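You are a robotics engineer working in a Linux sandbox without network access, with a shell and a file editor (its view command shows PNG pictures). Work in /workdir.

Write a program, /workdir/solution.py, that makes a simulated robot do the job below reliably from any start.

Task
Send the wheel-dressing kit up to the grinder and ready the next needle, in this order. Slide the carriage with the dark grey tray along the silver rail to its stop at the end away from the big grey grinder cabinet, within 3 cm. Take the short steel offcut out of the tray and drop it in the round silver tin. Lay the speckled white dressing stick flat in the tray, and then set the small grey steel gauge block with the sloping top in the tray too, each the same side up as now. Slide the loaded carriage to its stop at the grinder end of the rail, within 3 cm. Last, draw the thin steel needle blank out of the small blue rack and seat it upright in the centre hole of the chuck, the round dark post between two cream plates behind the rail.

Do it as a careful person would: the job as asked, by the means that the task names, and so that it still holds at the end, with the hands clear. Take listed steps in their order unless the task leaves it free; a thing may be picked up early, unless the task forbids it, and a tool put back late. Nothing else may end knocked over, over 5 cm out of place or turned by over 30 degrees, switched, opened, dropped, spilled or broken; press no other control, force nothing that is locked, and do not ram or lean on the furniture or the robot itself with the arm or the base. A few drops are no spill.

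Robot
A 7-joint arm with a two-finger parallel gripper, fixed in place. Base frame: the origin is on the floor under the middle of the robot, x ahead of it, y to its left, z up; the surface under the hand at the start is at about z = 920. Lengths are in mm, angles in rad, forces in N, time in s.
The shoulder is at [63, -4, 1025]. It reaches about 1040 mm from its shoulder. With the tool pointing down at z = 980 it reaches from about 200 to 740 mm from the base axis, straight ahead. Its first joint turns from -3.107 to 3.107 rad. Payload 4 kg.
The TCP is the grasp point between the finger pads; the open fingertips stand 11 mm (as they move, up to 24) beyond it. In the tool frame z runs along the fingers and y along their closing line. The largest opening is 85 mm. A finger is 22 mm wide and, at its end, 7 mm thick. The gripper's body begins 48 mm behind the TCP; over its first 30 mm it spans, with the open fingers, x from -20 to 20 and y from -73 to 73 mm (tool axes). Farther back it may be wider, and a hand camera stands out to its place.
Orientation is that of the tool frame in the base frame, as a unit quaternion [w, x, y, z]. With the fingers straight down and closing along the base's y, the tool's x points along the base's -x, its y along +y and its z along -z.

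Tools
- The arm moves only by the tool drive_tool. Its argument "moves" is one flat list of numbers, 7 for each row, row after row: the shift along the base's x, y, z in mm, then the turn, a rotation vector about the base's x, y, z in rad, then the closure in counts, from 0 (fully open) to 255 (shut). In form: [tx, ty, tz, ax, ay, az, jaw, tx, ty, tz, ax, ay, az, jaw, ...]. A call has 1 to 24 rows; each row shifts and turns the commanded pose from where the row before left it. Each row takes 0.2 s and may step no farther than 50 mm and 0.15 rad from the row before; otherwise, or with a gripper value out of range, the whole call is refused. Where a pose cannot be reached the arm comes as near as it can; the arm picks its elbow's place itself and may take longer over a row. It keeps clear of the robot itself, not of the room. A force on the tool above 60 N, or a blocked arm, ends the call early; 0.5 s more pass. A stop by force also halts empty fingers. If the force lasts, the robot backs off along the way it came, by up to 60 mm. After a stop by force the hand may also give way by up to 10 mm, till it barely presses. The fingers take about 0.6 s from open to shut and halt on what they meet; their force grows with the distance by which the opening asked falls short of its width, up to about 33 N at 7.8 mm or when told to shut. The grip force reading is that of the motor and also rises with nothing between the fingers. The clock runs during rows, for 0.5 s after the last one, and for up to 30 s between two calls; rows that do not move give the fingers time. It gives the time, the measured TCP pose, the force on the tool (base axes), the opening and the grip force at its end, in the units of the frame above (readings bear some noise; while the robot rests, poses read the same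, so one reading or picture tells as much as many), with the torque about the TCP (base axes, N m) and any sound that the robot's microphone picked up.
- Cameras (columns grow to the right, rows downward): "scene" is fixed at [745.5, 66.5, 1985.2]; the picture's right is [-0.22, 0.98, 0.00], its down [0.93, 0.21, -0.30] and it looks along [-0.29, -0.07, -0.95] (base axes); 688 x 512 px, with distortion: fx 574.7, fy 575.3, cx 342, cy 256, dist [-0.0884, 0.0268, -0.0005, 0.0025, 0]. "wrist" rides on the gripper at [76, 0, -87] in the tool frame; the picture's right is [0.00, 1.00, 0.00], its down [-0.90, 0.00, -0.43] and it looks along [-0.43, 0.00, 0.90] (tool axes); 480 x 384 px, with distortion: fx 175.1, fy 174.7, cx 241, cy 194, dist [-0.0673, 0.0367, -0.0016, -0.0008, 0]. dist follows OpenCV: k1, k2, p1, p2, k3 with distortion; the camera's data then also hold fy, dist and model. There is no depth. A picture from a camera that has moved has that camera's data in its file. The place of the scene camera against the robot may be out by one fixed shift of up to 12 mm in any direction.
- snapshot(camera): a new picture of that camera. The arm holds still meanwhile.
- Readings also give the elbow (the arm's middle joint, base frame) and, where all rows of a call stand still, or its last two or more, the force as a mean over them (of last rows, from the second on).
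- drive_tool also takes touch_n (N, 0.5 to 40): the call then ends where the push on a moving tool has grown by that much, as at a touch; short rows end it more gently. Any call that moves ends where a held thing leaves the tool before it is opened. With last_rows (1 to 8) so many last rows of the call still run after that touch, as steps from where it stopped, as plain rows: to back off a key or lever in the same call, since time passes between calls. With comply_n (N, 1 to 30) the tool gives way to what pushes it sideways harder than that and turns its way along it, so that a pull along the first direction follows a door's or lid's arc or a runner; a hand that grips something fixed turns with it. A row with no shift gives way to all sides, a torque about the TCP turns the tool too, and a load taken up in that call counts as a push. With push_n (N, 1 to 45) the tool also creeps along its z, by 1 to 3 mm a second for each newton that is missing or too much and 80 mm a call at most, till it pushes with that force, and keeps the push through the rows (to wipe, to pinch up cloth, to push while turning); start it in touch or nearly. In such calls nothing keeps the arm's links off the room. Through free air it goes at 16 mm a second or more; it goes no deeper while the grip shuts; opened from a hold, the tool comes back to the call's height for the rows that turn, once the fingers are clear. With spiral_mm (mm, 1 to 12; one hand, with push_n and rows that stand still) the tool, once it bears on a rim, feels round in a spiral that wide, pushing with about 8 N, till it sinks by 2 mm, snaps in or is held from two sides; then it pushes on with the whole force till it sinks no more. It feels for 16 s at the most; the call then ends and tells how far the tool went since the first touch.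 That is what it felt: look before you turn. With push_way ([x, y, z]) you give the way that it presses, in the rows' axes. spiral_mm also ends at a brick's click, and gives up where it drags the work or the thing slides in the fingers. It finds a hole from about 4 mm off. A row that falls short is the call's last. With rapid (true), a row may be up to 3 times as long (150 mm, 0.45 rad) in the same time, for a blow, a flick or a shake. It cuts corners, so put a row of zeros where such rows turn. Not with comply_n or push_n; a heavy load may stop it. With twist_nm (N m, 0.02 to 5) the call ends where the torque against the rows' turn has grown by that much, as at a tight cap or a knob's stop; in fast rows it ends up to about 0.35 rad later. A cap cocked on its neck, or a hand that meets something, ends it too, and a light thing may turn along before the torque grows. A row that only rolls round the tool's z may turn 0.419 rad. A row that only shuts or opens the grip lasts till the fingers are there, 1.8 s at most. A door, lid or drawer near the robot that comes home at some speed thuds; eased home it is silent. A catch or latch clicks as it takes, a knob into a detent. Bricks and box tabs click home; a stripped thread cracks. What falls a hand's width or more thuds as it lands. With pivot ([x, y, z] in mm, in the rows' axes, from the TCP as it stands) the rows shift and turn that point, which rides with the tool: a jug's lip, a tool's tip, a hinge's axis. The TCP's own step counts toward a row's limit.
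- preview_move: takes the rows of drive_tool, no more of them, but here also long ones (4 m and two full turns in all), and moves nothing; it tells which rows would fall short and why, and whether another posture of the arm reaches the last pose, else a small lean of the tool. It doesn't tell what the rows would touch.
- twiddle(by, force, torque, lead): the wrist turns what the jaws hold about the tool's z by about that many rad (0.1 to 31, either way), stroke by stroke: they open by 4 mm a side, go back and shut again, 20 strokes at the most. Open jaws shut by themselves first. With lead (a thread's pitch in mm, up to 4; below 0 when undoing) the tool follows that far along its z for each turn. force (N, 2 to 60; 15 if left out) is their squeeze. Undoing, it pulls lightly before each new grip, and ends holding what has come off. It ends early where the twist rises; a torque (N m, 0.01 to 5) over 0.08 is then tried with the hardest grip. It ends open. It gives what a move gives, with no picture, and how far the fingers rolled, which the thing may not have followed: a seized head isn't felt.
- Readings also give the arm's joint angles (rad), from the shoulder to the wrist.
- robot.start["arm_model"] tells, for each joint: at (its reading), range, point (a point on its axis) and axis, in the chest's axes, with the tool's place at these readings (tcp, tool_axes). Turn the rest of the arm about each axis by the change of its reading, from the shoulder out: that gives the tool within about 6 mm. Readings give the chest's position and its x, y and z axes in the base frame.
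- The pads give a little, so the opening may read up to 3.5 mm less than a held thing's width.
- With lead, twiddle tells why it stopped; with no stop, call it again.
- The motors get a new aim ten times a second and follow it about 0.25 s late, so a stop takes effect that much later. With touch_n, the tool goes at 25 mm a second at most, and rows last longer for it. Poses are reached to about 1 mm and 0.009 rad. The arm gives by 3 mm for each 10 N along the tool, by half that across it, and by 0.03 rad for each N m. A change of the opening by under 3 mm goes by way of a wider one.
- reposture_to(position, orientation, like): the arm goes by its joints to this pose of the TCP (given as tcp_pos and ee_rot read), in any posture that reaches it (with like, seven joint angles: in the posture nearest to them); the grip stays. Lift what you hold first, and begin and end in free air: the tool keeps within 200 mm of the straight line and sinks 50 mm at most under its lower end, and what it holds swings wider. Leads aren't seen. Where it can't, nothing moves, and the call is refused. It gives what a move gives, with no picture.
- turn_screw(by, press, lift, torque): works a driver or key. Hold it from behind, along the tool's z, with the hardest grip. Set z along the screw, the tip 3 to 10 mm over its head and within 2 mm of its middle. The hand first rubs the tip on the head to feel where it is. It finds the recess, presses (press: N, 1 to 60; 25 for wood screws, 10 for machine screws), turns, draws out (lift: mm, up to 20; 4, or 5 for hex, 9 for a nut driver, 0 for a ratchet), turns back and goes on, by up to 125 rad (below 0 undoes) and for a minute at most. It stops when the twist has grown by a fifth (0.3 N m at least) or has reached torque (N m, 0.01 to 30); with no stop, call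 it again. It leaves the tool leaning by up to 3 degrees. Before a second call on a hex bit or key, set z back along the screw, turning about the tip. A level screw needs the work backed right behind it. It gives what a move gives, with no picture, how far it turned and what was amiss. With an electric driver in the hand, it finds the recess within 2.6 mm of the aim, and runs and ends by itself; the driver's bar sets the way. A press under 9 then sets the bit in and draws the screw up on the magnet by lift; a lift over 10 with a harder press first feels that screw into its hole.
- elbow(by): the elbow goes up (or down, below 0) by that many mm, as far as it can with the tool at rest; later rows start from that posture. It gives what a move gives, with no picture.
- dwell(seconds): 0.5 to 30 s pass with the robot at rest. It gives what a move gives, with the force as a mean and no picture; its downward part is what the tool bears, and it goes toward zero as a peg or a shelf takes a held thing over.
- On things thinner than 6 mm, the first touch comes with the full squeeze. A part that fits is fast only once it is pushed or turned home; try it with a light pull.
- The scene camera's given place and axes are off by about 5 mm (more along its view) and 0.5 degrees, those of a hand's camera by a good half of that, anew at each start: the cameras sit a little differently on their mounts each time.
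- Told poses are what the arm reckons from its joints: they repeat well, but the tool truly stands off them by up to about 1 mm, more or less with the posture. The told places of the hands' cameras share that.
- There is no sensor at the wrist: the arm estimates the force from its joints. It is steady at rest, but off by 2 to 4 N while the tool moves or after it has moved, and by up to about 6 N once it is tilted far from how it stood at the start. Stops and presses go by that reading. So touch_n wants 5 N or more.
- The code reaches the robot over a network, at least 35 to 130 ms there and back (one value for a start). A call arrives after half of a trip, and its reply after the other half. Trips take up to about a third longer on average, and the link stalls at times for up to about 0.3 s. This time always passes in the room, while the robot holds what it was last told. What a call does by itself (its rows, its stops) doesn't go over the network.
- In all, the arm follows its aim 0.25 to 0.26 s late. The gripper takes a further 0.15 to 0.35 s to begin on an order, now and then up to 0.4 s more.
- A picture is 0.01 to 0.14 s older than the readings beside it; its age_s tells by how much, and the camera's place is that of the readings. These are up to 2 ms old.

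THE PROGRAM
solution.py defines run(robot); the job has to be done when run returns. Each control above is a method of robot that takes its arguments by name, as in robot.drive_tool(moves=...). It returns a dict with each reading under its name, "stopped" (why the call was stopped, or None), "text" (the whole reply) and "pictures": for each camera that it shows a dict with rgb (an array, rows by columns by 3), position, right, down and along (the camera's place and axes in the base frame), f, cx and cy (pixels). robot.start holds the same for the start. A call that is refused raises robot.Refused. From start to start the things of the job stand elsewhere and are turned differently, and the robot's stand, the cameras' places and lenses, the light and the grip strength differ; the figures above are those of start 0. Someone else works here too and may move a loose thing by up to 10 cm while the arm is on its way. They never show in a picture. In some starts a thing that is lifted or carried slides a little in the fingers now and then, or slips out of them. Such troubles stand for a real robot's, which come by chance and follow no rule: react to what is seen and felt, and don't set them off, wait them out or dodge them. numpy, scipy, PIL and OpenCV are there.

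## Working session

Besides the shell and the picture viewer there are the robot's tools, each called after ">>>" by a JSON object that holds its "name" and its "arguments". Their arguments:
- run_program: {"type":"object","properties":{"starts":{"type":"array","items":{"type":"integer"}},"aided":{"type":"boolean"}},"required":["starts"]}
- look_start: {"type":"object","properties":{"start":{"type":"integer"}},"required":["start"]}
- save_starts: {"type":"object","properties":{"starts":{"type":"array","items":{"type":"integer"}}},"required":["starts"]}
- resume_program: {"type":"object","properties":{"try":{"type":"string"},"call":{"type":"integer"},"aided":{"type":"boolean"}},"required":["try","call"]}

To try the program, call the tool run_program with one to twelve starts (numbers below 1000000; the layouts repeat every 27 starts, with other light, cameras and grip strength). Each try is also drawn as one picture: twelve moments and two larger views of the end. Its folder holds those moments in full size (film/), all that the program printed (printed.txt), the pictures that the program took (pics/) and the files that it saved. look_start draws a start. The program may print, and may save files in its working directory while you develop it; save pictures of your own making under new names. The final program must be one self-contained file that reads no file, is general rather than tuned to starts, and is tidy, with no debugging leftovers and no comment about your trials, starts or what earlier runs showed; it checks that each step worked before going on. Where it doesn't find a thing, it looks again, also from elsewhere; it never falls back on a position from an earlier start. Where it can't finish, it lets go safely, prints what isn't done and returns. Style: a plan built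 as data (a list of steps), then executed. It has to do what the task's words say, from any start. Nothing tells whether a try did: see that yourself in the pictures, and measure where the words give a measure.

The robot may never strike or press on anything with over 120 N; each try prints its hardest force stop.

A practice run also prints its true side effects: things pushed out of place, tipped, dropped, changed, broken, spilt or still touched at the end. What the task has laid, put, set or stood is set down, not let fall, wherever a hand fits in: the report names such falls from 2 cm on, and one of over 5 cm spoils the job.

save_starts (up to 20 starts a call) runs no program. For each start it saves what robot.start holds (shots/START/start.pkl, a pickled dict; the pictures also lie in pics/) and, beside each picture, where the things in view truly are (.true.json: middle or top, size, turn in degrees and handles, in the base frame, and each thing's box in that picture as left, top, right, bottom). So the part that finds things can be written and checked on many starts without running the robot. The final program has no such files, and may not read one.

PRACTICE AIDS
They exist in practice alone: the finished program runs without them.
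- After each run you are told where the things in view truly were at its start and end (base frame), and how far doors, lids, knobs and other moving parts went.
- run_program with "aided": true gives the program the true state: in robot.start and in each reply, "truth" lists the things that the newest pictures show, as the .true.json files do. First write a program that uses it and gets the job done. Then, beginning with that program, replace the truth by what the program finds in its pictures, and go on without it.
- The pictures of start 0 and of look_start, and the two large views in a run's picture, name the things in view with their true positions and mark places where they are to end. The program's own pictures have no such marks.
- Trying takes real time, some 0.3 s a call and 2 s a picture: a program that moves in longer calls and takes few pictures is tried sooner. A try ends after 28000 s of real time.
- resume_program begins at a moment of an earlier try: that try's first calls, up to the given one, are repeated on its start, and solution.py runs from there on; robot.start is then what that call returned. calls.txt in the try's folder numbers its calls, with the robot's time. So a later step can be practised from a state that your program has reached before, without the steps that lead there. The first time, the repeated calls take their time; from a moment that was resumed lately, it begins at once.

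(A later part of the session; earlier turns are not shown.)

```bash
cd /workdir && ls && wc -l src/* && cat src/00_head.py src/10_geometry.py src/20_camera.py
```

```text
base_x.py
build.py
ctx.sh
dev_drop.py
dev_drop2.py
dev_l3.py
dev_l5.py
dev_log.py
dev_needle.py
dev_truth.py
dv.py
e1.py
ed.py
geo.py
holes.py
holes2.py
kin.py
lg.sh
lib.py
mont.py
o1.txt
o2.txt
pics
res.py
runs
sh.py
shots
slips.py
solution.py
src
start0
t1.py
t10.py
t11.py
t12.py
t13.py
t14.py
t15.py
t16.py
t17.py
t18.py
t2.py
t3.py
t4.py
t5.py
t6.py
t7.py
t8.py
t9.py
tab.py
tri.py
v
zoom.py
   69 src/00_head.py
  156 src/10_geometry.py
  113 src/20_camera.py
  361 src/30_find.py
  176 src/40_arm.py
  390 src/50_job.py
  448 src/60_steps.py
 1713 total
"""Send the wheel-dressing kit up to the grinder and seat the next needle.

The job is the list PLAN at the end of this file: each step has an action and a check.
Lengths are in mm, angles in rad, forces in N.
"""
from collections import namedtuple
from copy import deepcopy
from functools import lru_cache
from itertools import chain, product

import cv2
import numpy as np
from scipy import ndimage
from scipy.optimize import least_squares
from scipy.spatial.transform import Rotation

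# ---------------------------------------------------------------- dimensions

BENCH = 920.0

# The machine, in the rail's frame: x across the rail from its middle, away from the
# robot; y along the rail from the chuck, away from the grinder.
BENCH_EDGE = -313.0
CHAIN_X = -56.0
RAIL_TOP = BENCH + 42
RAIL_HALF = 30.0
RAIL_ENDS = (-660.0, 310.0)
AWAY, TO_GRINDER = 1, -1
STOPS = {AWAY: 83.0, TO_GRINDER: -517.0}
TRAY_X = -4.0
TRAY_FLOOR = BENCH + 64
TRAY_RIM = BENCH + 73
TRAY_INNER = np.array([52.0, 114.0])
TRAY_OUTER = np.array([56.0, 118.0])
CHUCK_X = 100.0
CHUCK_TOP = BENCH + 119
SCREW_RING = 18.0
PLATE_Y = 55.0
PLATE_TOP = BENCH + 124

# Loose things. `face` is the mean height of the top face.
Shape = namedtuple("Shape", "name length width height face")
RACK = Shape("rack", 100, 40, 45, 45)
TIN = Shape("tin", 80, 80, 50, 50)
STICK = Shape("dressing stick", 150, 25, 25, 25)
CARDS = Shape("card pack", 85, 20, 70, 70)
BLOCK = Shape("gauge block", 60, 30, 24, 18)
OFFCUT = Shape("offcut", 40, 5, 5, 4)
NEEDLE = Shape("needle", 120, 3, 3, 2)
NEEDLE_PART = NEEDLE._replace(length=56)
RACK_HOLES = (-36.0, -12.0, 12.0, 36.0)
RACK_DEPTH = 39.0

# The hand, in the tool's frame.
FINGER_HALF = 11.0
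FINGER_THICK = 7.0
WIDE_OPEN = 85.0
KNUCKLE_HOLES = {WIDE_OPEN: [[19.5, 29.58, -57.19], [19.5, 23.97, -63.78]],
                 43.0: [[19.5, 20.1, -52.1], [19.5, 17.6, -60.3]]}
MOUNT_PLAY = np.array([1.7, 1.7, 3.3, 0.005, 0.005, 0.005])

TRAVEL_Z = BENCH + 185
UP = np.array([0.0, 0.0, 1.0])


class Setback(Exception):
    """A step went wrong; it may be tried again."""


# ---------------------------------------------------------------- geometry

def unit(vector):
    return vector / np.linalg.norm(vector, axis=-1, keepdims=True)


def turn(rotvec):
    return Rotation.from_rotvec(rotvec).as_matrix()


def rotvec(rot):
    return Rotation.from_matrix(rot).as_rotvec()


def heading(yaw):
    return np.array([np.cos(yaw), np.sin(yaw), 0.0])


def wrap(angle, period=2 * np.pi):
    return (angle + period / 2) % period - period / 2


def lattice(*axes):
    return np.stack(np.meshgrid(*axes, indexing="ij"), -1).reshape(-1, len(axes)).astype(float)


def spread(low, high, step):
    return np.linspace(low, high, int(np.ceil(abs(high - low) / step)) + 1)


def at_level(point, z):
    return np.array([point[0], point[1], z], float)


def extend_to(start, points, z):
    """Where the lines from `start` through the points meet the level z."""
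    way = np.asarray(points, float) - start
    return start + way * (z - start[2]) / way[..., 2:]


def tool_rot(yaw, pitch=0.0, cant=0.0):
    """Fingers down, the camera towards `yaw`; `pitch` leans the hand to the camera's side."""
    return turn(UP * yaw) @ turn([cant, 0, 0]) @ turn([0, pitch, 0]) @ np.diag([1.0, -1.0, -1.0])


class Frame:
    """A level frame: an origin, and a turn about the vertical."""

    def __init__(self, origin, yaw):
        self.origin = np.array(origin, float)
        self.yaw = float(yaw)
        self.axes = turn(UP * yaw)

    def to_base(self, local):
        return self.origin + np.asarray(local, float) @ self.axes.T

    def to_local(self, points):
        return (np.asarray(points, float) - self.origin) @ self.axes


class Thing(Frame):
    """A loose thing: the origin is the middle of its foot, x runs along its length."""

    def __init__(self, shape, origin, yaw, score=1.0):
        super().__init__(origin, yaw)
        self.shape = shape
        self.score = score

    def points(self, step=6.0, grow=0.0):
        x, y = self.shape.length / 2 + grow, self.shape.width / 2 + grow
        return self.to_base(lattice(spread(-x, x, step), spread(-y, y, step), [0, self.shape.height]))

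    def agrees(self, other):
        """Whether another sighting shows the thing at the same place."""
        along, across, _ = abs(self.to_local(other.origin))
        return along < 9 and across < 6 and abs(wrap(other.yaw - self.yaw, np.pi)) < 0.12

    def column(self):
        shape, top = self.shape, self.origin[2] + self.shape.height
        x, y = shape.length / 2, shape.width / 2
        if shape is TIN:
            return Column(self, (0, 0), (0, 0), top, x)
        return Column(self, (-x, x), (-y, y), top, 9 if shape is CARDS else 0)


# An obstacle: a rectangle in a frame, grown by `margin`, solid up to `top`.
Column = namedtuple("Column", "frame xs ys top margin", defaults=[0])
# A level place to search: a rectangle in the rail's frame.
Zone = namedtuple("Zone", "xs ys floor")
# A needle anywhere in space.
Rod = namedtuple("Rod", "middle way score")


def column_corners(column, low, high, grow):
    grown = np.array([-1, 1]) * (column.margin + grow)
    return column.frame.to_base(lattice(np.sort(column.xs) + grown, np.sort(column.ys) + grown,
                                        np.array([low, high]) - column.frame.origin[2]))


def distance_beside(column, points):
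    limits = np.array([column.xs, column.ys], float)
    out = abs(column.frame.to_local(points)[:, :2] - limits.mean(1)) - np.ptp(limits, axis=1) / 2
    return np.linalg.norm(np.maximum(out, 0), axis=1) + np.minimum(out.max(1), 0) - column.margin


def clearance(points, columns, least=60.0):
    """The distance between the points and the obstacles, up to `least`; below 0 inside one."""
    for column in columns:
        near = points[points[:, 2] < column.top + max(least, 0)]
        beside, above = distance_beside(column, near), near[:, 2] - column.top
        gaps = np.where((beside > 0) & (above > 0), np.hypot(beside, above), np.maximum(beside, above))
        least = gaps.min(initial=least)
    return least


def lift_needed(points, columns, margin):
    """How far the points must rise to keep `margin` from the bench and the obstacles."""
    lift = BENCH - points[:, 2].min()
    for column in columns:
        lift = (column.top - points[distance_beside(column, points) < 0.8 * margin, 2]).max(initial=lift)
    return lift + margin


def nearby(point, columns, reach=300.0):
    return [column for column in columns if clearance(point[None], [column], reach) < reach]


def finger_reach(width):
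    """How far the fingertips stand beyond the TCP at this opening."""
    return float(np.interp(width, [0, 18, 30, 42, 55, 65, 85], [23.7, 24, 23.3, 22, 20, 17.8, 11]))


def hand_boxes(width):
    """The hand as boxes (x, y and z ranges) in the tool's frame; the first ones are in its camera's view."""
    tip, pad = finger_reach(width), width / 2
    finger = [((-11, 11), (pad, pad + FINGER_THICK), (tip - 40, tip)),
              ((-9, 9), (pad, pad + 14), (tip - 40, tip - 22)),
              ((-14, 14), (pad, pad + 31), (tip - 62, tip - 42)),
              ((-20, 20), (pad / 2, pad + 14), (-75, tip - 42)),
              ((-14, 14), (pad / 2, pad / 2 + 50), (-75, tip - 62)),
              ((-14, 14), (30, 64 + pad / 5), (-95, tip - 80))]
    mirrored = [(xs, (-ys[1], -ys[0]), zs) for xs, ys, zs in finger]
    palm = [((-17, 17), (-22, 22), (-62, -48)), ((-30, 30), (-40, 40), (-95, -60))]
    behind = [((-46, 46), (-46, 46), (-330, -95)),
              ((40, 92), (-20, 20), (-115, -78)),
              ((40, 85), (-47, 47), (-190, -140))]
    return finger + mirrored + palm, behind


@lru_cache(maxsize=None)
def hand_points(width):
    near, behind = hand_boxes(width)
    return np.vstack([lattice(*[spread(*span, step) for span in box])
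                      for boxes, step in ((near, 9), (behind, 16)) for box in boxes])


# ---------------------------------------------------------------- cameras

class View:
    """One picture with its camera; `mount` corrects the told camera pose."""

    def __init__(self, pic, mount=None):
        self.rgb = np.asarray(pic["rgb"], np.float32)
        self.grey = self.rgb.mean(2)
        self.pos = np.array(pic["position"], float)
        self.axes = np.stack([pic["right"], pic["down"], pic["along"]], 1).astype(float)
        self.focal = np.array([pic["f"], pic.get("fy", pic["f"])], float)
        self.centre = np.array([pic["cx"], pic["cy"]], float)
        self.dist = np.array(pic.get("dist", np.zeros(5)), float)
        self.open = np.ones(self.grey.shape, np.float32)
        if mount is not None:
            self.pos = self.pos + self.axes @ mount[:3]
            self.axes = self.axes @ turn(mount[3:])

    def lens(self, local):
        """Pixels of points given in the camera's axes."""
        depth = np.maximum(local[..., 2], 1e-3)
        x, y = np.clip(local[..., 0] / depth, -9, 9), np.clip(local[..., 1] / depth, -9, 9)
        k1, k2, p1, p2, k3 = self.dist
        r = np.minimum(x * x + y * y, 4.0)
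        gain = 1 + r * (k1 + r * (k2 + r * k3))
        u = x * gain + 2 * p1 * x * y + p2 * (r + 2 * x * x)
        v = y * gain + p1 * (r + 2 * y * y) + 2 * p2 * x * y
        return np.stack([u, v], -1) * self.focal + self.centre

    def project(self, points):
        return self.lens((np.asarray(points, float) - self.pos) @ self.axes)

    def ray(self, pixel):
        local = np.append((np.asarray(pixel) - self.centre) / self.focal, 1.0)
        for _ in range(10):
            local[:2] += (pixel - self.lens(local)) / self.focal
        return unit(self.axes @ local)

    def at_height(self, points, z):
        """Where the lines of sight through the points meet the level z."""
        return extend_to(self.pos, points, z)

    def sample(self, image, points):
        """The image's values at points in space."""
        return pick_pixels(image, self.project(points))

    def hide(self, points):
        """Mask out the convex body with these points."""
        hull = cv2.convexHull(np.round(self.project(points)).astype(np.int32))
        cv2.fillConvexPoly(self.open, hull, 0)
        cv2.polylines(self.open, [hull], True, 0, 3)

    def sees(self, points):
        uv = self.project(points)
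        inside = ((uv > 1) & (uv < np.array(self.grey.shape[::-1]) - 2)).all(-1)
        return inside & (pick_pixels(self.open, uv) > 0.99)

    def tone(self, blur):
        """Log brightness: its differences do not depend on the exposure."""
        return np.log(cv2.GaussianBlur(self.grey, (0, 0), blur) + 8)


def pick_pixels(image, uv):
    flat = uv.reshape(-1, 2)
    values = ndimage.map_coordinates(image, [flat[:, 1], flat[:, 0]], order=1, mode="nearest")
    return values.reshape(uv.shape[:-1])


def dark_spots(grey, radius, blur):
    """How much darker each pixel is than the whole ring around it, 0 to 1."""
    ring = np.zeros((2 * radius + 1,) * 2, np.uint8)
    cv2.circle(ring, (radius, radius), radius, 1, 1)
    smooth = cv2.GaussianBlur(grey, (0, 0), blur)
    return np.clip(1 - (smooth + 2) / (cv2.erode(smooth, ring) + 2), 0, 1)


def spot_centre(grey, uv, radius):
    """The middle of the dark spot at `uv`, to a fraction of a pixel."""
    rows, cols = np.mgrid[-radius:radius + 1, -radius:radius + 1]
    reach = np.hypot(rows, cols)
    uv = np.array(uv, float)
    for _ in range(4):
        patch = cv2.getRectSubPix(grey, reach.shape, tuple(uv))
        around = np.median(patch[abs(reach - radius) < 0.6])
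        depth = max(around - patch[reach < radius / 2].min(), 1.0)
        weight = np.clip((around - patch) / depth - 0.3, 0, 0.4) * (reach < radius) + 1e-9
        uv += np.array([(weight * cols).sum(), (weight * rows).sum()]) / weight.sum()
    return uv


def calibrate_mount(view, tcp, rot, opening):
    """The hand camera's mounting error, from the pairs of holes in the gripper's knuckles, or None."""
    pairs = np.array(KNUCKLE_HOLES[opening])[:, None] * [[1, -1, 1], [1, 1, 1]]
    holes = (tcp + pairs @ rot.T - view.pos) @ view.axes
    shifts = lattice(*[spread(-5 * play, 5 * play, 0.5) for play in MOUNT_PLAY[:3]])
    uv = view.lens(holes - shifts[:, None, None])
    spots = cv2.dilate(dark_spots(view.grey, 10, 1.4), np.ones((3, 3)))
    shown = (uv[..., 1] < view.grey.shape[0] - 8).all(2)
    scores = (pick_pixels(spots, uv).min(2) - 0.25) * shown
    best = np.argmax(scores.sum(1) - 0.005 * ((shifts / MOUNT_PLAY[:3]) ** 2).sum(1))
    good = scores[best] > 0
    if not good[0]:
        return None
    smooth = cv2.GaussianBlur(view.grey, (0, 0), 1.0)
    seen = np.array([spot_centre(smooth, p, 10) for p in uv[best, good].reshape(-1, 2)])

    def misfit(mount):
        pixels = view.lens((holes[good] - mount[:3]) @ turn(mount[3:]))
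        return np.r_[(pixels.ravel() - seen.ravel()) / 0.15, mount / MOUNT_PLAY]

    return least_squares(misfit, np.r_[shifts[best], 0, 0, 0], x_scale=MOUNT_PLAY).x
```

```bash
cd /workdir && cat src/60_steps.py
```

```text
# ---------------------------------------------------------------- the steps

def views_along(arm, band):
    """Pictures from the hand, high beside the rail."""
    for y in (160, 240, 80, 0):
        pos = band.to_base([-55, y, BENCH + 250])
        arm.follow((pos, arm.leaned(pos, tool_rot(band.yaw + 2.0, 0.2))))
        yield arm.hand_view()


def find_machine(arm):
    """Calibrate the hand's camera and find the rail's frame roughly; also gives the fixed camera's picture."""
    arm.raise_elbow()
    for y in (np.clip(arm.pos[1], -110, 250), 260, -110):
        pos = np.array([380.0, y, BENCH + 270])
        arm.shift(pos - arm.pos, 40)
        arm.unwind(pos, tool_rot(np.pi / 2))
        arm.calibrate()
        overview = arm.scene_view()
        band = find_rail(overview)
        if band and arm.mount is not None:
            for view in chain([overview], views_along(arm, band)):
                rail = find_chuck(view, band)
                if rail:
                    return rail, overview
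    raise Setback("the rail and the chuck cannot be made out")


def survey(job):
    """Measure the machine from near, and find the loose things."""
    rail, overview = find_machine(job.arm)
    job.rail = job.scene_rail = rail
    views = [job.station_view(y) for y in STATIONS]
    rail = refine_rail(views, rail)
    if rail is None:
        raise Setback("the rail cannot be made out from near")
    bores = (find_bore(view, rail.to_base([CHUCK_X, 0, CHUCK_TOP]), 35) for view in job.chuck_views())
    job.bore = next((bore for bore in bores if bore is not None), None)
    if job.bore is None:
        raise Setback("the chuck cannot be made out from near")
    job.rail = Frame(rail.to_base([0, rail.to_local(job.bore)[1], 0]), rail.yaw)
    overview = job.corrected(overview)
    trays = [tray for tray in (find_tray(view, job.rail) for view in views[:2] + [overview]) if tray is not None]
    if not trays:
        raise Setback("the tray cannot be made out")
    job.tray = np.median(trays)
    sightings = sorted((thing for view in views for thing in job.spot(view).values()), key=lambda thing: thing.score)
    job.things = {**job.spot(overview), **{thing.shape: thing for thing in sightings}}


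def surveyed(job):
    return job.rail is not None and job.tray is not None


def slide_carriage(job, way):
    """Push the tray's end with the shut fingers until the carriage is felt to stop."""
    arm, rail = job.arm, job.rail
    job.locate_tray(way)
    ahead = rail.axes[:, 1] * way
    behind = TRAY_OUTER[1] + FINGER_HALF
    start = rail.to_base([TRAY_X - 33, job.tray - way * (behind + 14), TRAY_RIM - 13 + finger_reach(0)])
    arm.shut()
    job.travel(start + UP * 25, tool_rot(rail.yaw + way * np.pi / 2))
    if arm.lower(start[2]):
        raise Setback("the fingers met something behind the tray")

    def room():
        return way * (STOPS[way] - rail.to_local(arm.pos)[1]) - behind

    arm.shift(ahead * max(room() - 12, 1), 45, touch=22)
    for _ in range(6):
        before = arm.pos
        if arm.shift(ahead * 45, 2, touch=18) and (arm.pos - before) @ ahead < 3:
            break
        if room() > 60:
            arm.shift(ahead * (room() - 12), 45, touch=22)
    job.move_tray(STOPS[way] - way * room())
    arm.shift(-ahead * 12)
    arm.shift(UP * HOVER)


def carriage_at_stop(job, way):
    job.locate_tray(way)
    return abs(job.tray - STOPS[way]) < 22


def kit_at_stop(job, way):
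    if not carriage_at_stop(job, way):
        return False
    unseen = [STICK, BLOCK]
    for x, y in ((-30, 30), (10, 0), (-70, 0), (-20, -30)):
        view = job.look_down(job.tray_frame().to_base([x, y, 0]), rot=tool_rot(job.rail.yaw + 0.9, 0.1))
        unseen = [shape for shape in unseen if not job.find(view, job.tray_zone(), shape, 0.15, 1)]
        if not unseen:
            return True
    return False


def scrap_offcut(job):
    arm = job.arm
    tin = job.locate(TIN)
    if not arm.held:
        if OFFCUT in job.taken and offcut_in_tin(job):
            return
        job.things.setdefault(OFFCUT, Thing(OFFCUT, job.tray_frame().origin, 0))
        job.pick(OFFCUT)
    fall = 14 if arm.width < 10 else TIN.height - 14
    for _ in range(4):
        pos = tin.origin + UP * (finger_reach(arm.width) + fall)
        hand, others = hand_points(arm.width + 2 * RELEASE), job.obstacles(without=TIN)
        rot = tool_rot(job.rail.yaw + max(np.linspace(-1.8, 1.8, 13), key=lambda roll: clearance(
            pos + hand @ tool_rot(job.rail.yaw + roll).T, others, 20) - abs(roll)))
        pos += rot[:, 0] * (arm.held.pos @ arm.held.rot[:, 0]) / 2
        job.carry(pos + UP * (TIN.height + 35 - fall), rot)
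        if job.still_there(arm.hand_view(), tin, 2):
            break
        tin = job.locate(TIN)
    else:
        raise Setback("the tin does not stay put")
    if arm.lower(pos[2], touch=6) and arm.pos[2] > pos[2] - fall + TIN.height - 8:
        raise Setback("the hand met the tin")
    arm.open_to(arm.width + RELEASE)
    arm.shift(UP * 65, 20)


def offcut_in_tin(job):
    floor = job.things[TIN].origin + UP * 4.5
    for aside in ([0, 0, 0], [-40, 0, 0], [20, 35, 0], [20, -35, 0]):
        view = job.look_down(floor + aside, BENCH + 165)
        rod = find_rod(view, job.rail, zone_around(job.rail, floor, 34), OFFCUT, [], 0.38)
        if rod and np.linalg.norm(rod.origin - floor) < (33 if rod.score > 0.5 else 23):
            return True
    return False


def load_tray(job, shape, wish):
    if not job.arm.held:
        job.pick(shape)
    job.set_down(job.plan_place(wish))


def lies_in_tray(job, shape, _wish=None):
    thing = job.locate(shape)
    return thing.origin[2] > TRAY_FLOOR - 1 and job.margin_in_tray(thing) > 2


def locate_needle(job):
    """The needle in the rack: the mouth of its hole, its own place there and its way up; or None."""
    for side in (55, 85):
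        rack = job.locate(RACK)
        rot = tool_rot(job.arm.bearing(rack.origin) + 1.5)
        views = [job.look_down(rack.origin + [x, side, 0], TRAVEL_Z - 10, rot) for x in (-75, 0, 75)]
        *needle, score = find_upright(views, rack.to_base(lattice(RACK_HOLES, [0], [RACK.height])))
        if score > 0.33:
            return needle
    return None


def close_on_needle(job, grip, tip):
    """Shut the fingers, and note where they hold the needle and where it ends, in the tool's frame."""
    arm = job.arm
    job.grip, job.tip = ([grip, tip] - arm.pos) @ arm.rot
    out, _, down = job.tip - job.grip
    rot = tool_rot(0, np.arctan2(out, down) - np.pi / 2)
    job.close_on(Hold(NEEDLE, NEEDLE.width, [NEEDLE.length / 2, 0, 0] - rot @ job.tip, rot))


def draw_needle(job, mouth, place, axis):
    """Take the needle with a leaning hand, so that the camera sees its lower end, and draw it out."""
    arm = job.arm
    rots = [tool_rot(arm.bearing(mouth) + roll, NEEDLE_PITCH) for roll in np.arange(2.7, 0, -0.3)]
    rot = max(rots, key=lambda r: arm.reaches(place + UP * 33, r))
    across = rot[:, 1]
    axis = unit(axis - across * (axis @ across))
    place = place - across * ((place - mouth) @ across)
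    grip = place + axis * 33
    pos = grip - 5 * rot[:, 2]
    arm.open_to(30)
    job.travel(pos + UP * 80, rot)
    if not job.still_there(arm.hand_view(), job.things[RACK]):
        raise Setback("the rack has moved")
    if arm.lower(pos[2] + 8):
        raise Setback("the fingers met something at the rack")
    arm.follow((pos, rot), step=8)
    close_on_needle(job, grip, place - axis * RACK_DEPTH)
    arm.shift(axis * (RACK_DEPTH + 10), 8)


def locate_fallen_needle(job):
    """Look along the bench for thin lines, and at each from several sides, until one proves to be the needle."""
    chain_links, *hidden = job.machine()
    for view in job.sweep():
        for _ in range(3):
            parts = [find_rod(view, job.rail, zone, NEEDLE_PART, [c for c in hidden if c.top > zone.floor + 1], 0.55)
                     for zone in (BENCH_ZONE, RAIL_ZONE)]
            part = max(filter(None, parts), key=lambda thing: thing.score, default=None)
            if part is None:
                break
            rot = tool_rot(job.arm.bearing(part.origin) + wrap(part.yaw - job.arm.bearing(part.origin), np.pi))
            sides = [job.look_down(part.to_base([0, y, 0]), BENCH + 160, rot) for y in (-55, 0, 55)]
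            rod = fit_needle([view] + sides, part)
            if rod.score > 0.45:
                return rod
            hidden.append(part.column())
    raise Setback("the needle is nowhere to be seen")


def needle_grasps(rod, pitches, butts, cants, bites):
    """Ways to take a lying needle with the fingers' corners, as (cost, position, attitude, grip, tip)."""
    for end, pitch, butt, cant, bite in product((-1, 1), pitches, butts, cants, bites):
        way = end * rod.way
        across = turn(way * cant) @ unit(np.cross(UP, way))
        axes = np.stack([way, across, np.cross(way, across)], 1)
        rot = axes @ tool_rot(0, pitch - np.pi / 2)
        grip = rod.middle - way * (NEEDLE.length / 2 - butt)
        pos = grip - bite * axes[:, 2] - rot @ [-FINGER_HALF, 0, finger_reach(0)]
        cost = 2 * np.arccos(-rot[2, 2]) + 4 * abs(pitch - pitches[0]) + abs(butt - butts[0]) / 20
        yield cost + 4 * abs(cant) + 10 / bite, pos, rot, grip, rod.middle + way * NEEDLE.length / 2


def best_needle_grasp(job, options, sink):
    """The best of these grasps, or None if the hand would sink deeper than that into something in all."""
    others, best, lowest = job.obstacles(), None, np.inf
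    for cost, pos, rot, grip, tip in sorted(options, key=lambda option: option[0]):
        if cost >= lowest:
            break
        hand = pos + hand_points(NEEDLE_OPENING) @ rot.T
        if hand[:, 2].min() < BENCH - 1 or not all(job.arm.reaches(pos + UP * z, rot) for z in (0, 2 * HOVER)):
            continue
        cost += (12 - clearance(hand + UP * 8, others, 12)) ** 2 / 12
        if cost < lowest and min(clearance(hand + UP * z, others, 2) for z in (sink, HOVER / 2, HOVER)) > 1:
            best, lowest = (pos, rot, grip, tip), cost
    return best


def working_grasp(job, rod):
    """A grasp near one end of a needle that lies flat, with the other end in the camera's view; or None."""
    return best_needle_grasp(job, needle_grasps(rod, (0.7, 0.85), (35, 25, 15), [0], [NEEDLE.width / 2]), -6)


def any_grasp(job, rod):
    options = needle_grasps(rod, (1.15, 1.0, 0.8), (60, 45, 75, 30, 90, 14, 106), spread(-0.5, 0.5, 0.25), (1.5, 4, 7))
    return best_needle_grasp(job, options, 5)


def flat_needle(middle, way):
    return Rod(at_level(middle, BENCH + NEEDLE.width / 2), unit(at_level(way, 0)), 1.0)


def lift_needle(job, pos, rot, grip, tip):
    arm = job.arm
    arm.open_to(NEEDLE_OPENING)
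    job.travel(pos + UP * HOVER, rot)
    arm.lower(pos[2] + 8) or arm.lower(pos[2] - 6, 1.0, 6)
    if arm.pos[2] > pos[2] + 6:
        raise Setback("the fingers met something beside the needle")
    close_on_needle(job, grip, tip)
    arm.shift(UP * HOVER, 8)


def free_place(job):
    """A place for the held needle on the open bench, where it can be taken with a working grasp."""
    arm, hold, others = job.arm, job.arm.held, job.obstacles()

    def cost(place):
        pos, rot = place.to_base(hold.pos), place.axes @ hold.rot
        turning = np.linalg.norm(arm.attitude(pos, rot) - arm.attitude(arm.pos, arm.rot))
        fit = arm.reaches(pos, rot) and working_grasp(job, flat_needle(place.origin, heading(place.yaw)))
        return not fit, np.linalg.norm(pos - arm.pos) / 20 + turning - clearance(place.points(30), others, 70)

    return min((Thing(NEEDLE, job.rail.to_base([-160, y, BENCH]), job.rail.yaw + side * np.pi / 2)
                for y in range(-300, 251, 25) for side in (-1, 1)), key=cost)


def pick_fallen_needle(job):
    """Take the needle with a working grasp; where it lies awkwardly, lay it on the open bench first."""
    for _ in range(3):
        rod = locate_fallen_needle(job)
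        if rod.middle[2] < BENCH + 7:
            rod = flat_needle(rod.middle, rod.way)
            grasp = working_grasp(job, rod)
            if grasp:
                return lift_needle(job, *grasp)
        grasp = any_grasp(job, rod)
        if grasp is None:
            raise Setback("the hand does not fit around the needle")
        lift_needle(job, *grasp)
        job.set_down(free_place(job))
        job.arm.lost_at = job.things.pop(NEEDLE).origin
    raise Setback("the needle does not come to lie flat and free")


def take_needle(job):
    """Get the needle into the hand: from the rack, or from where it has fallen."""
    standing = locate_needle(job)
    if standing:
        draw_needle(job, *standing)
    elif NEEDLE in job.taken:
        pick_fallen_needle(job)
    else:
        raise Setback("no needle is to be seen in the rack")


def hang_needle(job, yaws, target):
    """A pose in which the held needle hangs plumb; `target` tells where its end goes for a tool's attitude."""
    arm, (out, _, down) = job.arm, job.tip - job.grip
    for yaw in yaws:
        rot = tool_rot(yaw, np.arctan2(out, down))
        pos = target(rot) - rot @ job.tip
        if arm.reaches(pos, rot) and arm.reaches(pos - UP * 60, rot):
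            return pos, rot
    raise Setback("the arm cannot hold the needle plumb there")


def sight_tip(job, length_known):
    """Measure where the held needle ends, with the bright rail behind it."""
    arm, known, backdrop = job.arm, job.tip, job.rail.to_base([0, -20, RAIL_TOP])
    for slid in (0, 15, 35, -12):
        job.tip = known + unit(known - job.grip) * slid
        pos, rot = hang_needle(job, job.rail.yaw + np.arange(1.95, 2.9, 0.15),
                               lambda r: extend_to(backdrop, backdrop + r @ (job.tip - arm.eye), RAIL_TOP + 42))
        job.travel(pos, rot, pos[2])
        view, tip = arm.hand_view(), arm.pos + arm.rot @ job.tip
        seen = find_tip(view, job.rail, tip)
        if seen is not None:
            sight = seen - view.pos
            if length_known or np.linalg.norm(seen - tip) < 3:
                seen = view.at_height(seen, tip[2])
            else:
                seen = view.pos + sight * np.linalg.norm((tip - view.pos)[:2]) / np.linalg.norm(sight[:2])
            job.tip = arm.rot.T @ (seen - arm.pos)
            return
    job.tip = known
    raise Setback("the end of the needle cannot be made out")


def aim_needle(job, nudge):
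    """Bring the needle's end just over the chuck's hole, or by `nudge` beside it."""
    arm = job.arm
    for aside in ([0, 0, 20], [0, 14, 20], [8, -8, 35]):
        pos, rot = hang_needle(job, arm.bearing(job.bore) + np.arange(2.7, 1.1, -0.25), lambda _: job.bore + aside)
        arm.follow((at_level(arm.pos, pos[2]), arm.leaned(at_level(arm.pos, pos[2]), arm.rot)), (pos, rot), step=20)
        bore = find_bore(arm.hand_view(), job.bore, 10)
        if bore is not None:
            break
    else:
        raise Setback("the chuck's hole cannot be made out")
    job.bore = bore
    for _ in range(3):
        miss = bore + job.rail.axes @ [*nudge, 8] - (arm.pos + arm.rot @ job.tip)
        if np.linalg.norm(miss * [1, 1, 0.2]) < 0.4:
            break
        arm.shift(miss, 4)


def insert_needle(job):
    """Lower the needle into the hole; where it meets the chuck's face, that tells its length better."""
    arm = job.arm
    for number, nudge in enumerate(NUDGES):
        if number % 3 == 0:
            sight_tip(job, length_known=number > 0)
        aim_needle(job, nudge)
        arm.lower(arm.pos[2] - 20, 1.0, 6) or arm.lower(arm.pos[2] - 36, 2.0, 7)
        tip = arm.pos + arm.rot @ job.tip
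        if tip[2] < CHUCK_TOP - 18:
            return
        job.tip = arm.rot.T @ (extend_to(arm.pos + arm.rot @ arm.eye, tip, CHUCK_TOP) - arm.pos)
        arm.shift(UP * 20, 6)
    raise Setback("the needle does not go into the chuck")


def seat_needle(job):
    arm = job.arm
    if not arm.held:
        if NEEDLE in job.taken and needle_seated(job):
            return
        take_needle(job)
    try:
        insert_needle(job)
        arm.held = None
    finally:
        if not arm.held:
            arm.open_to(25)
            arm.shift(UP * 75 - heading(arm.bearing(arm.pos)) * 35, 15)


def needle_seated(job):
    return find_upright(list(job.chuck_views()), [job.bore])[3] > 0.33


def withdraw(job):
    job.travel(job.rail.to_base(REST), job.arm.rot)


def hands_clear(job):
    return job.arm.held is None and job.arm.pos[2] > TRAVEL_Z


# ---------------------------------------------------------------- the plan

Step = namedtuple("Step", "text act check args", defaults=[()])

PLAN = [
    Step("look over the bench", survey, surveyed),
    Step("slide the carriage to its stop away from the grinder", slide_carriage, carriage_at_stop, (AWAY,)),
    Step("drop the offcut in the tin", scrap_offcut, offcut_in_tin),
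    Step("lay the dressing stick in the tray", load_tray, lies_in_tray, (STICK, (-21, 24))),
    Step("set the gauge block in the tray", load_tray, lies_in_tray, (BLOCK, (18, -66))),
    Step("slide the carriage to its stop at the grinder", slide_carriage, kit_at_stop, (TO_GRINDER,)),
    Step("seat the needle in the chuck", seat_needle, needle_seated),
    Step("take the hand away", withdraw, hands_clear),
]
ATTEMPTS = 8


def attempt(job, step):
    for number in range(ATTEMPTS):
        try:
            if number:
                job.back_off()
            step.act(job, *step.args)
            if step.check(job, *step.args):
                return True
            print(f"{step.text}: the check failed")
        except (Setback, job.arm.robot.Refused) as trouble:
            print(f"{step.text}: {trouble}")
    return False


def give_up(job):
    try:
        job.back_off()
        if job.arm.held:
            job.put_back()
        if job.rail:
            withdraw(job)
    except (Setback, job.arm.robot.Refused) as trouble:
        print(f"While letting go: {trouble}")


def run(robot):
    job = Job(robot)
    for number, step in enumerate(PLAN):
        if not attempt(job, step):
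            give_up(job)
            print("Not done: " + "; ".join(left.text for left in PLAN[number:]))
            return
        print(f"Done: {step.text}")
```

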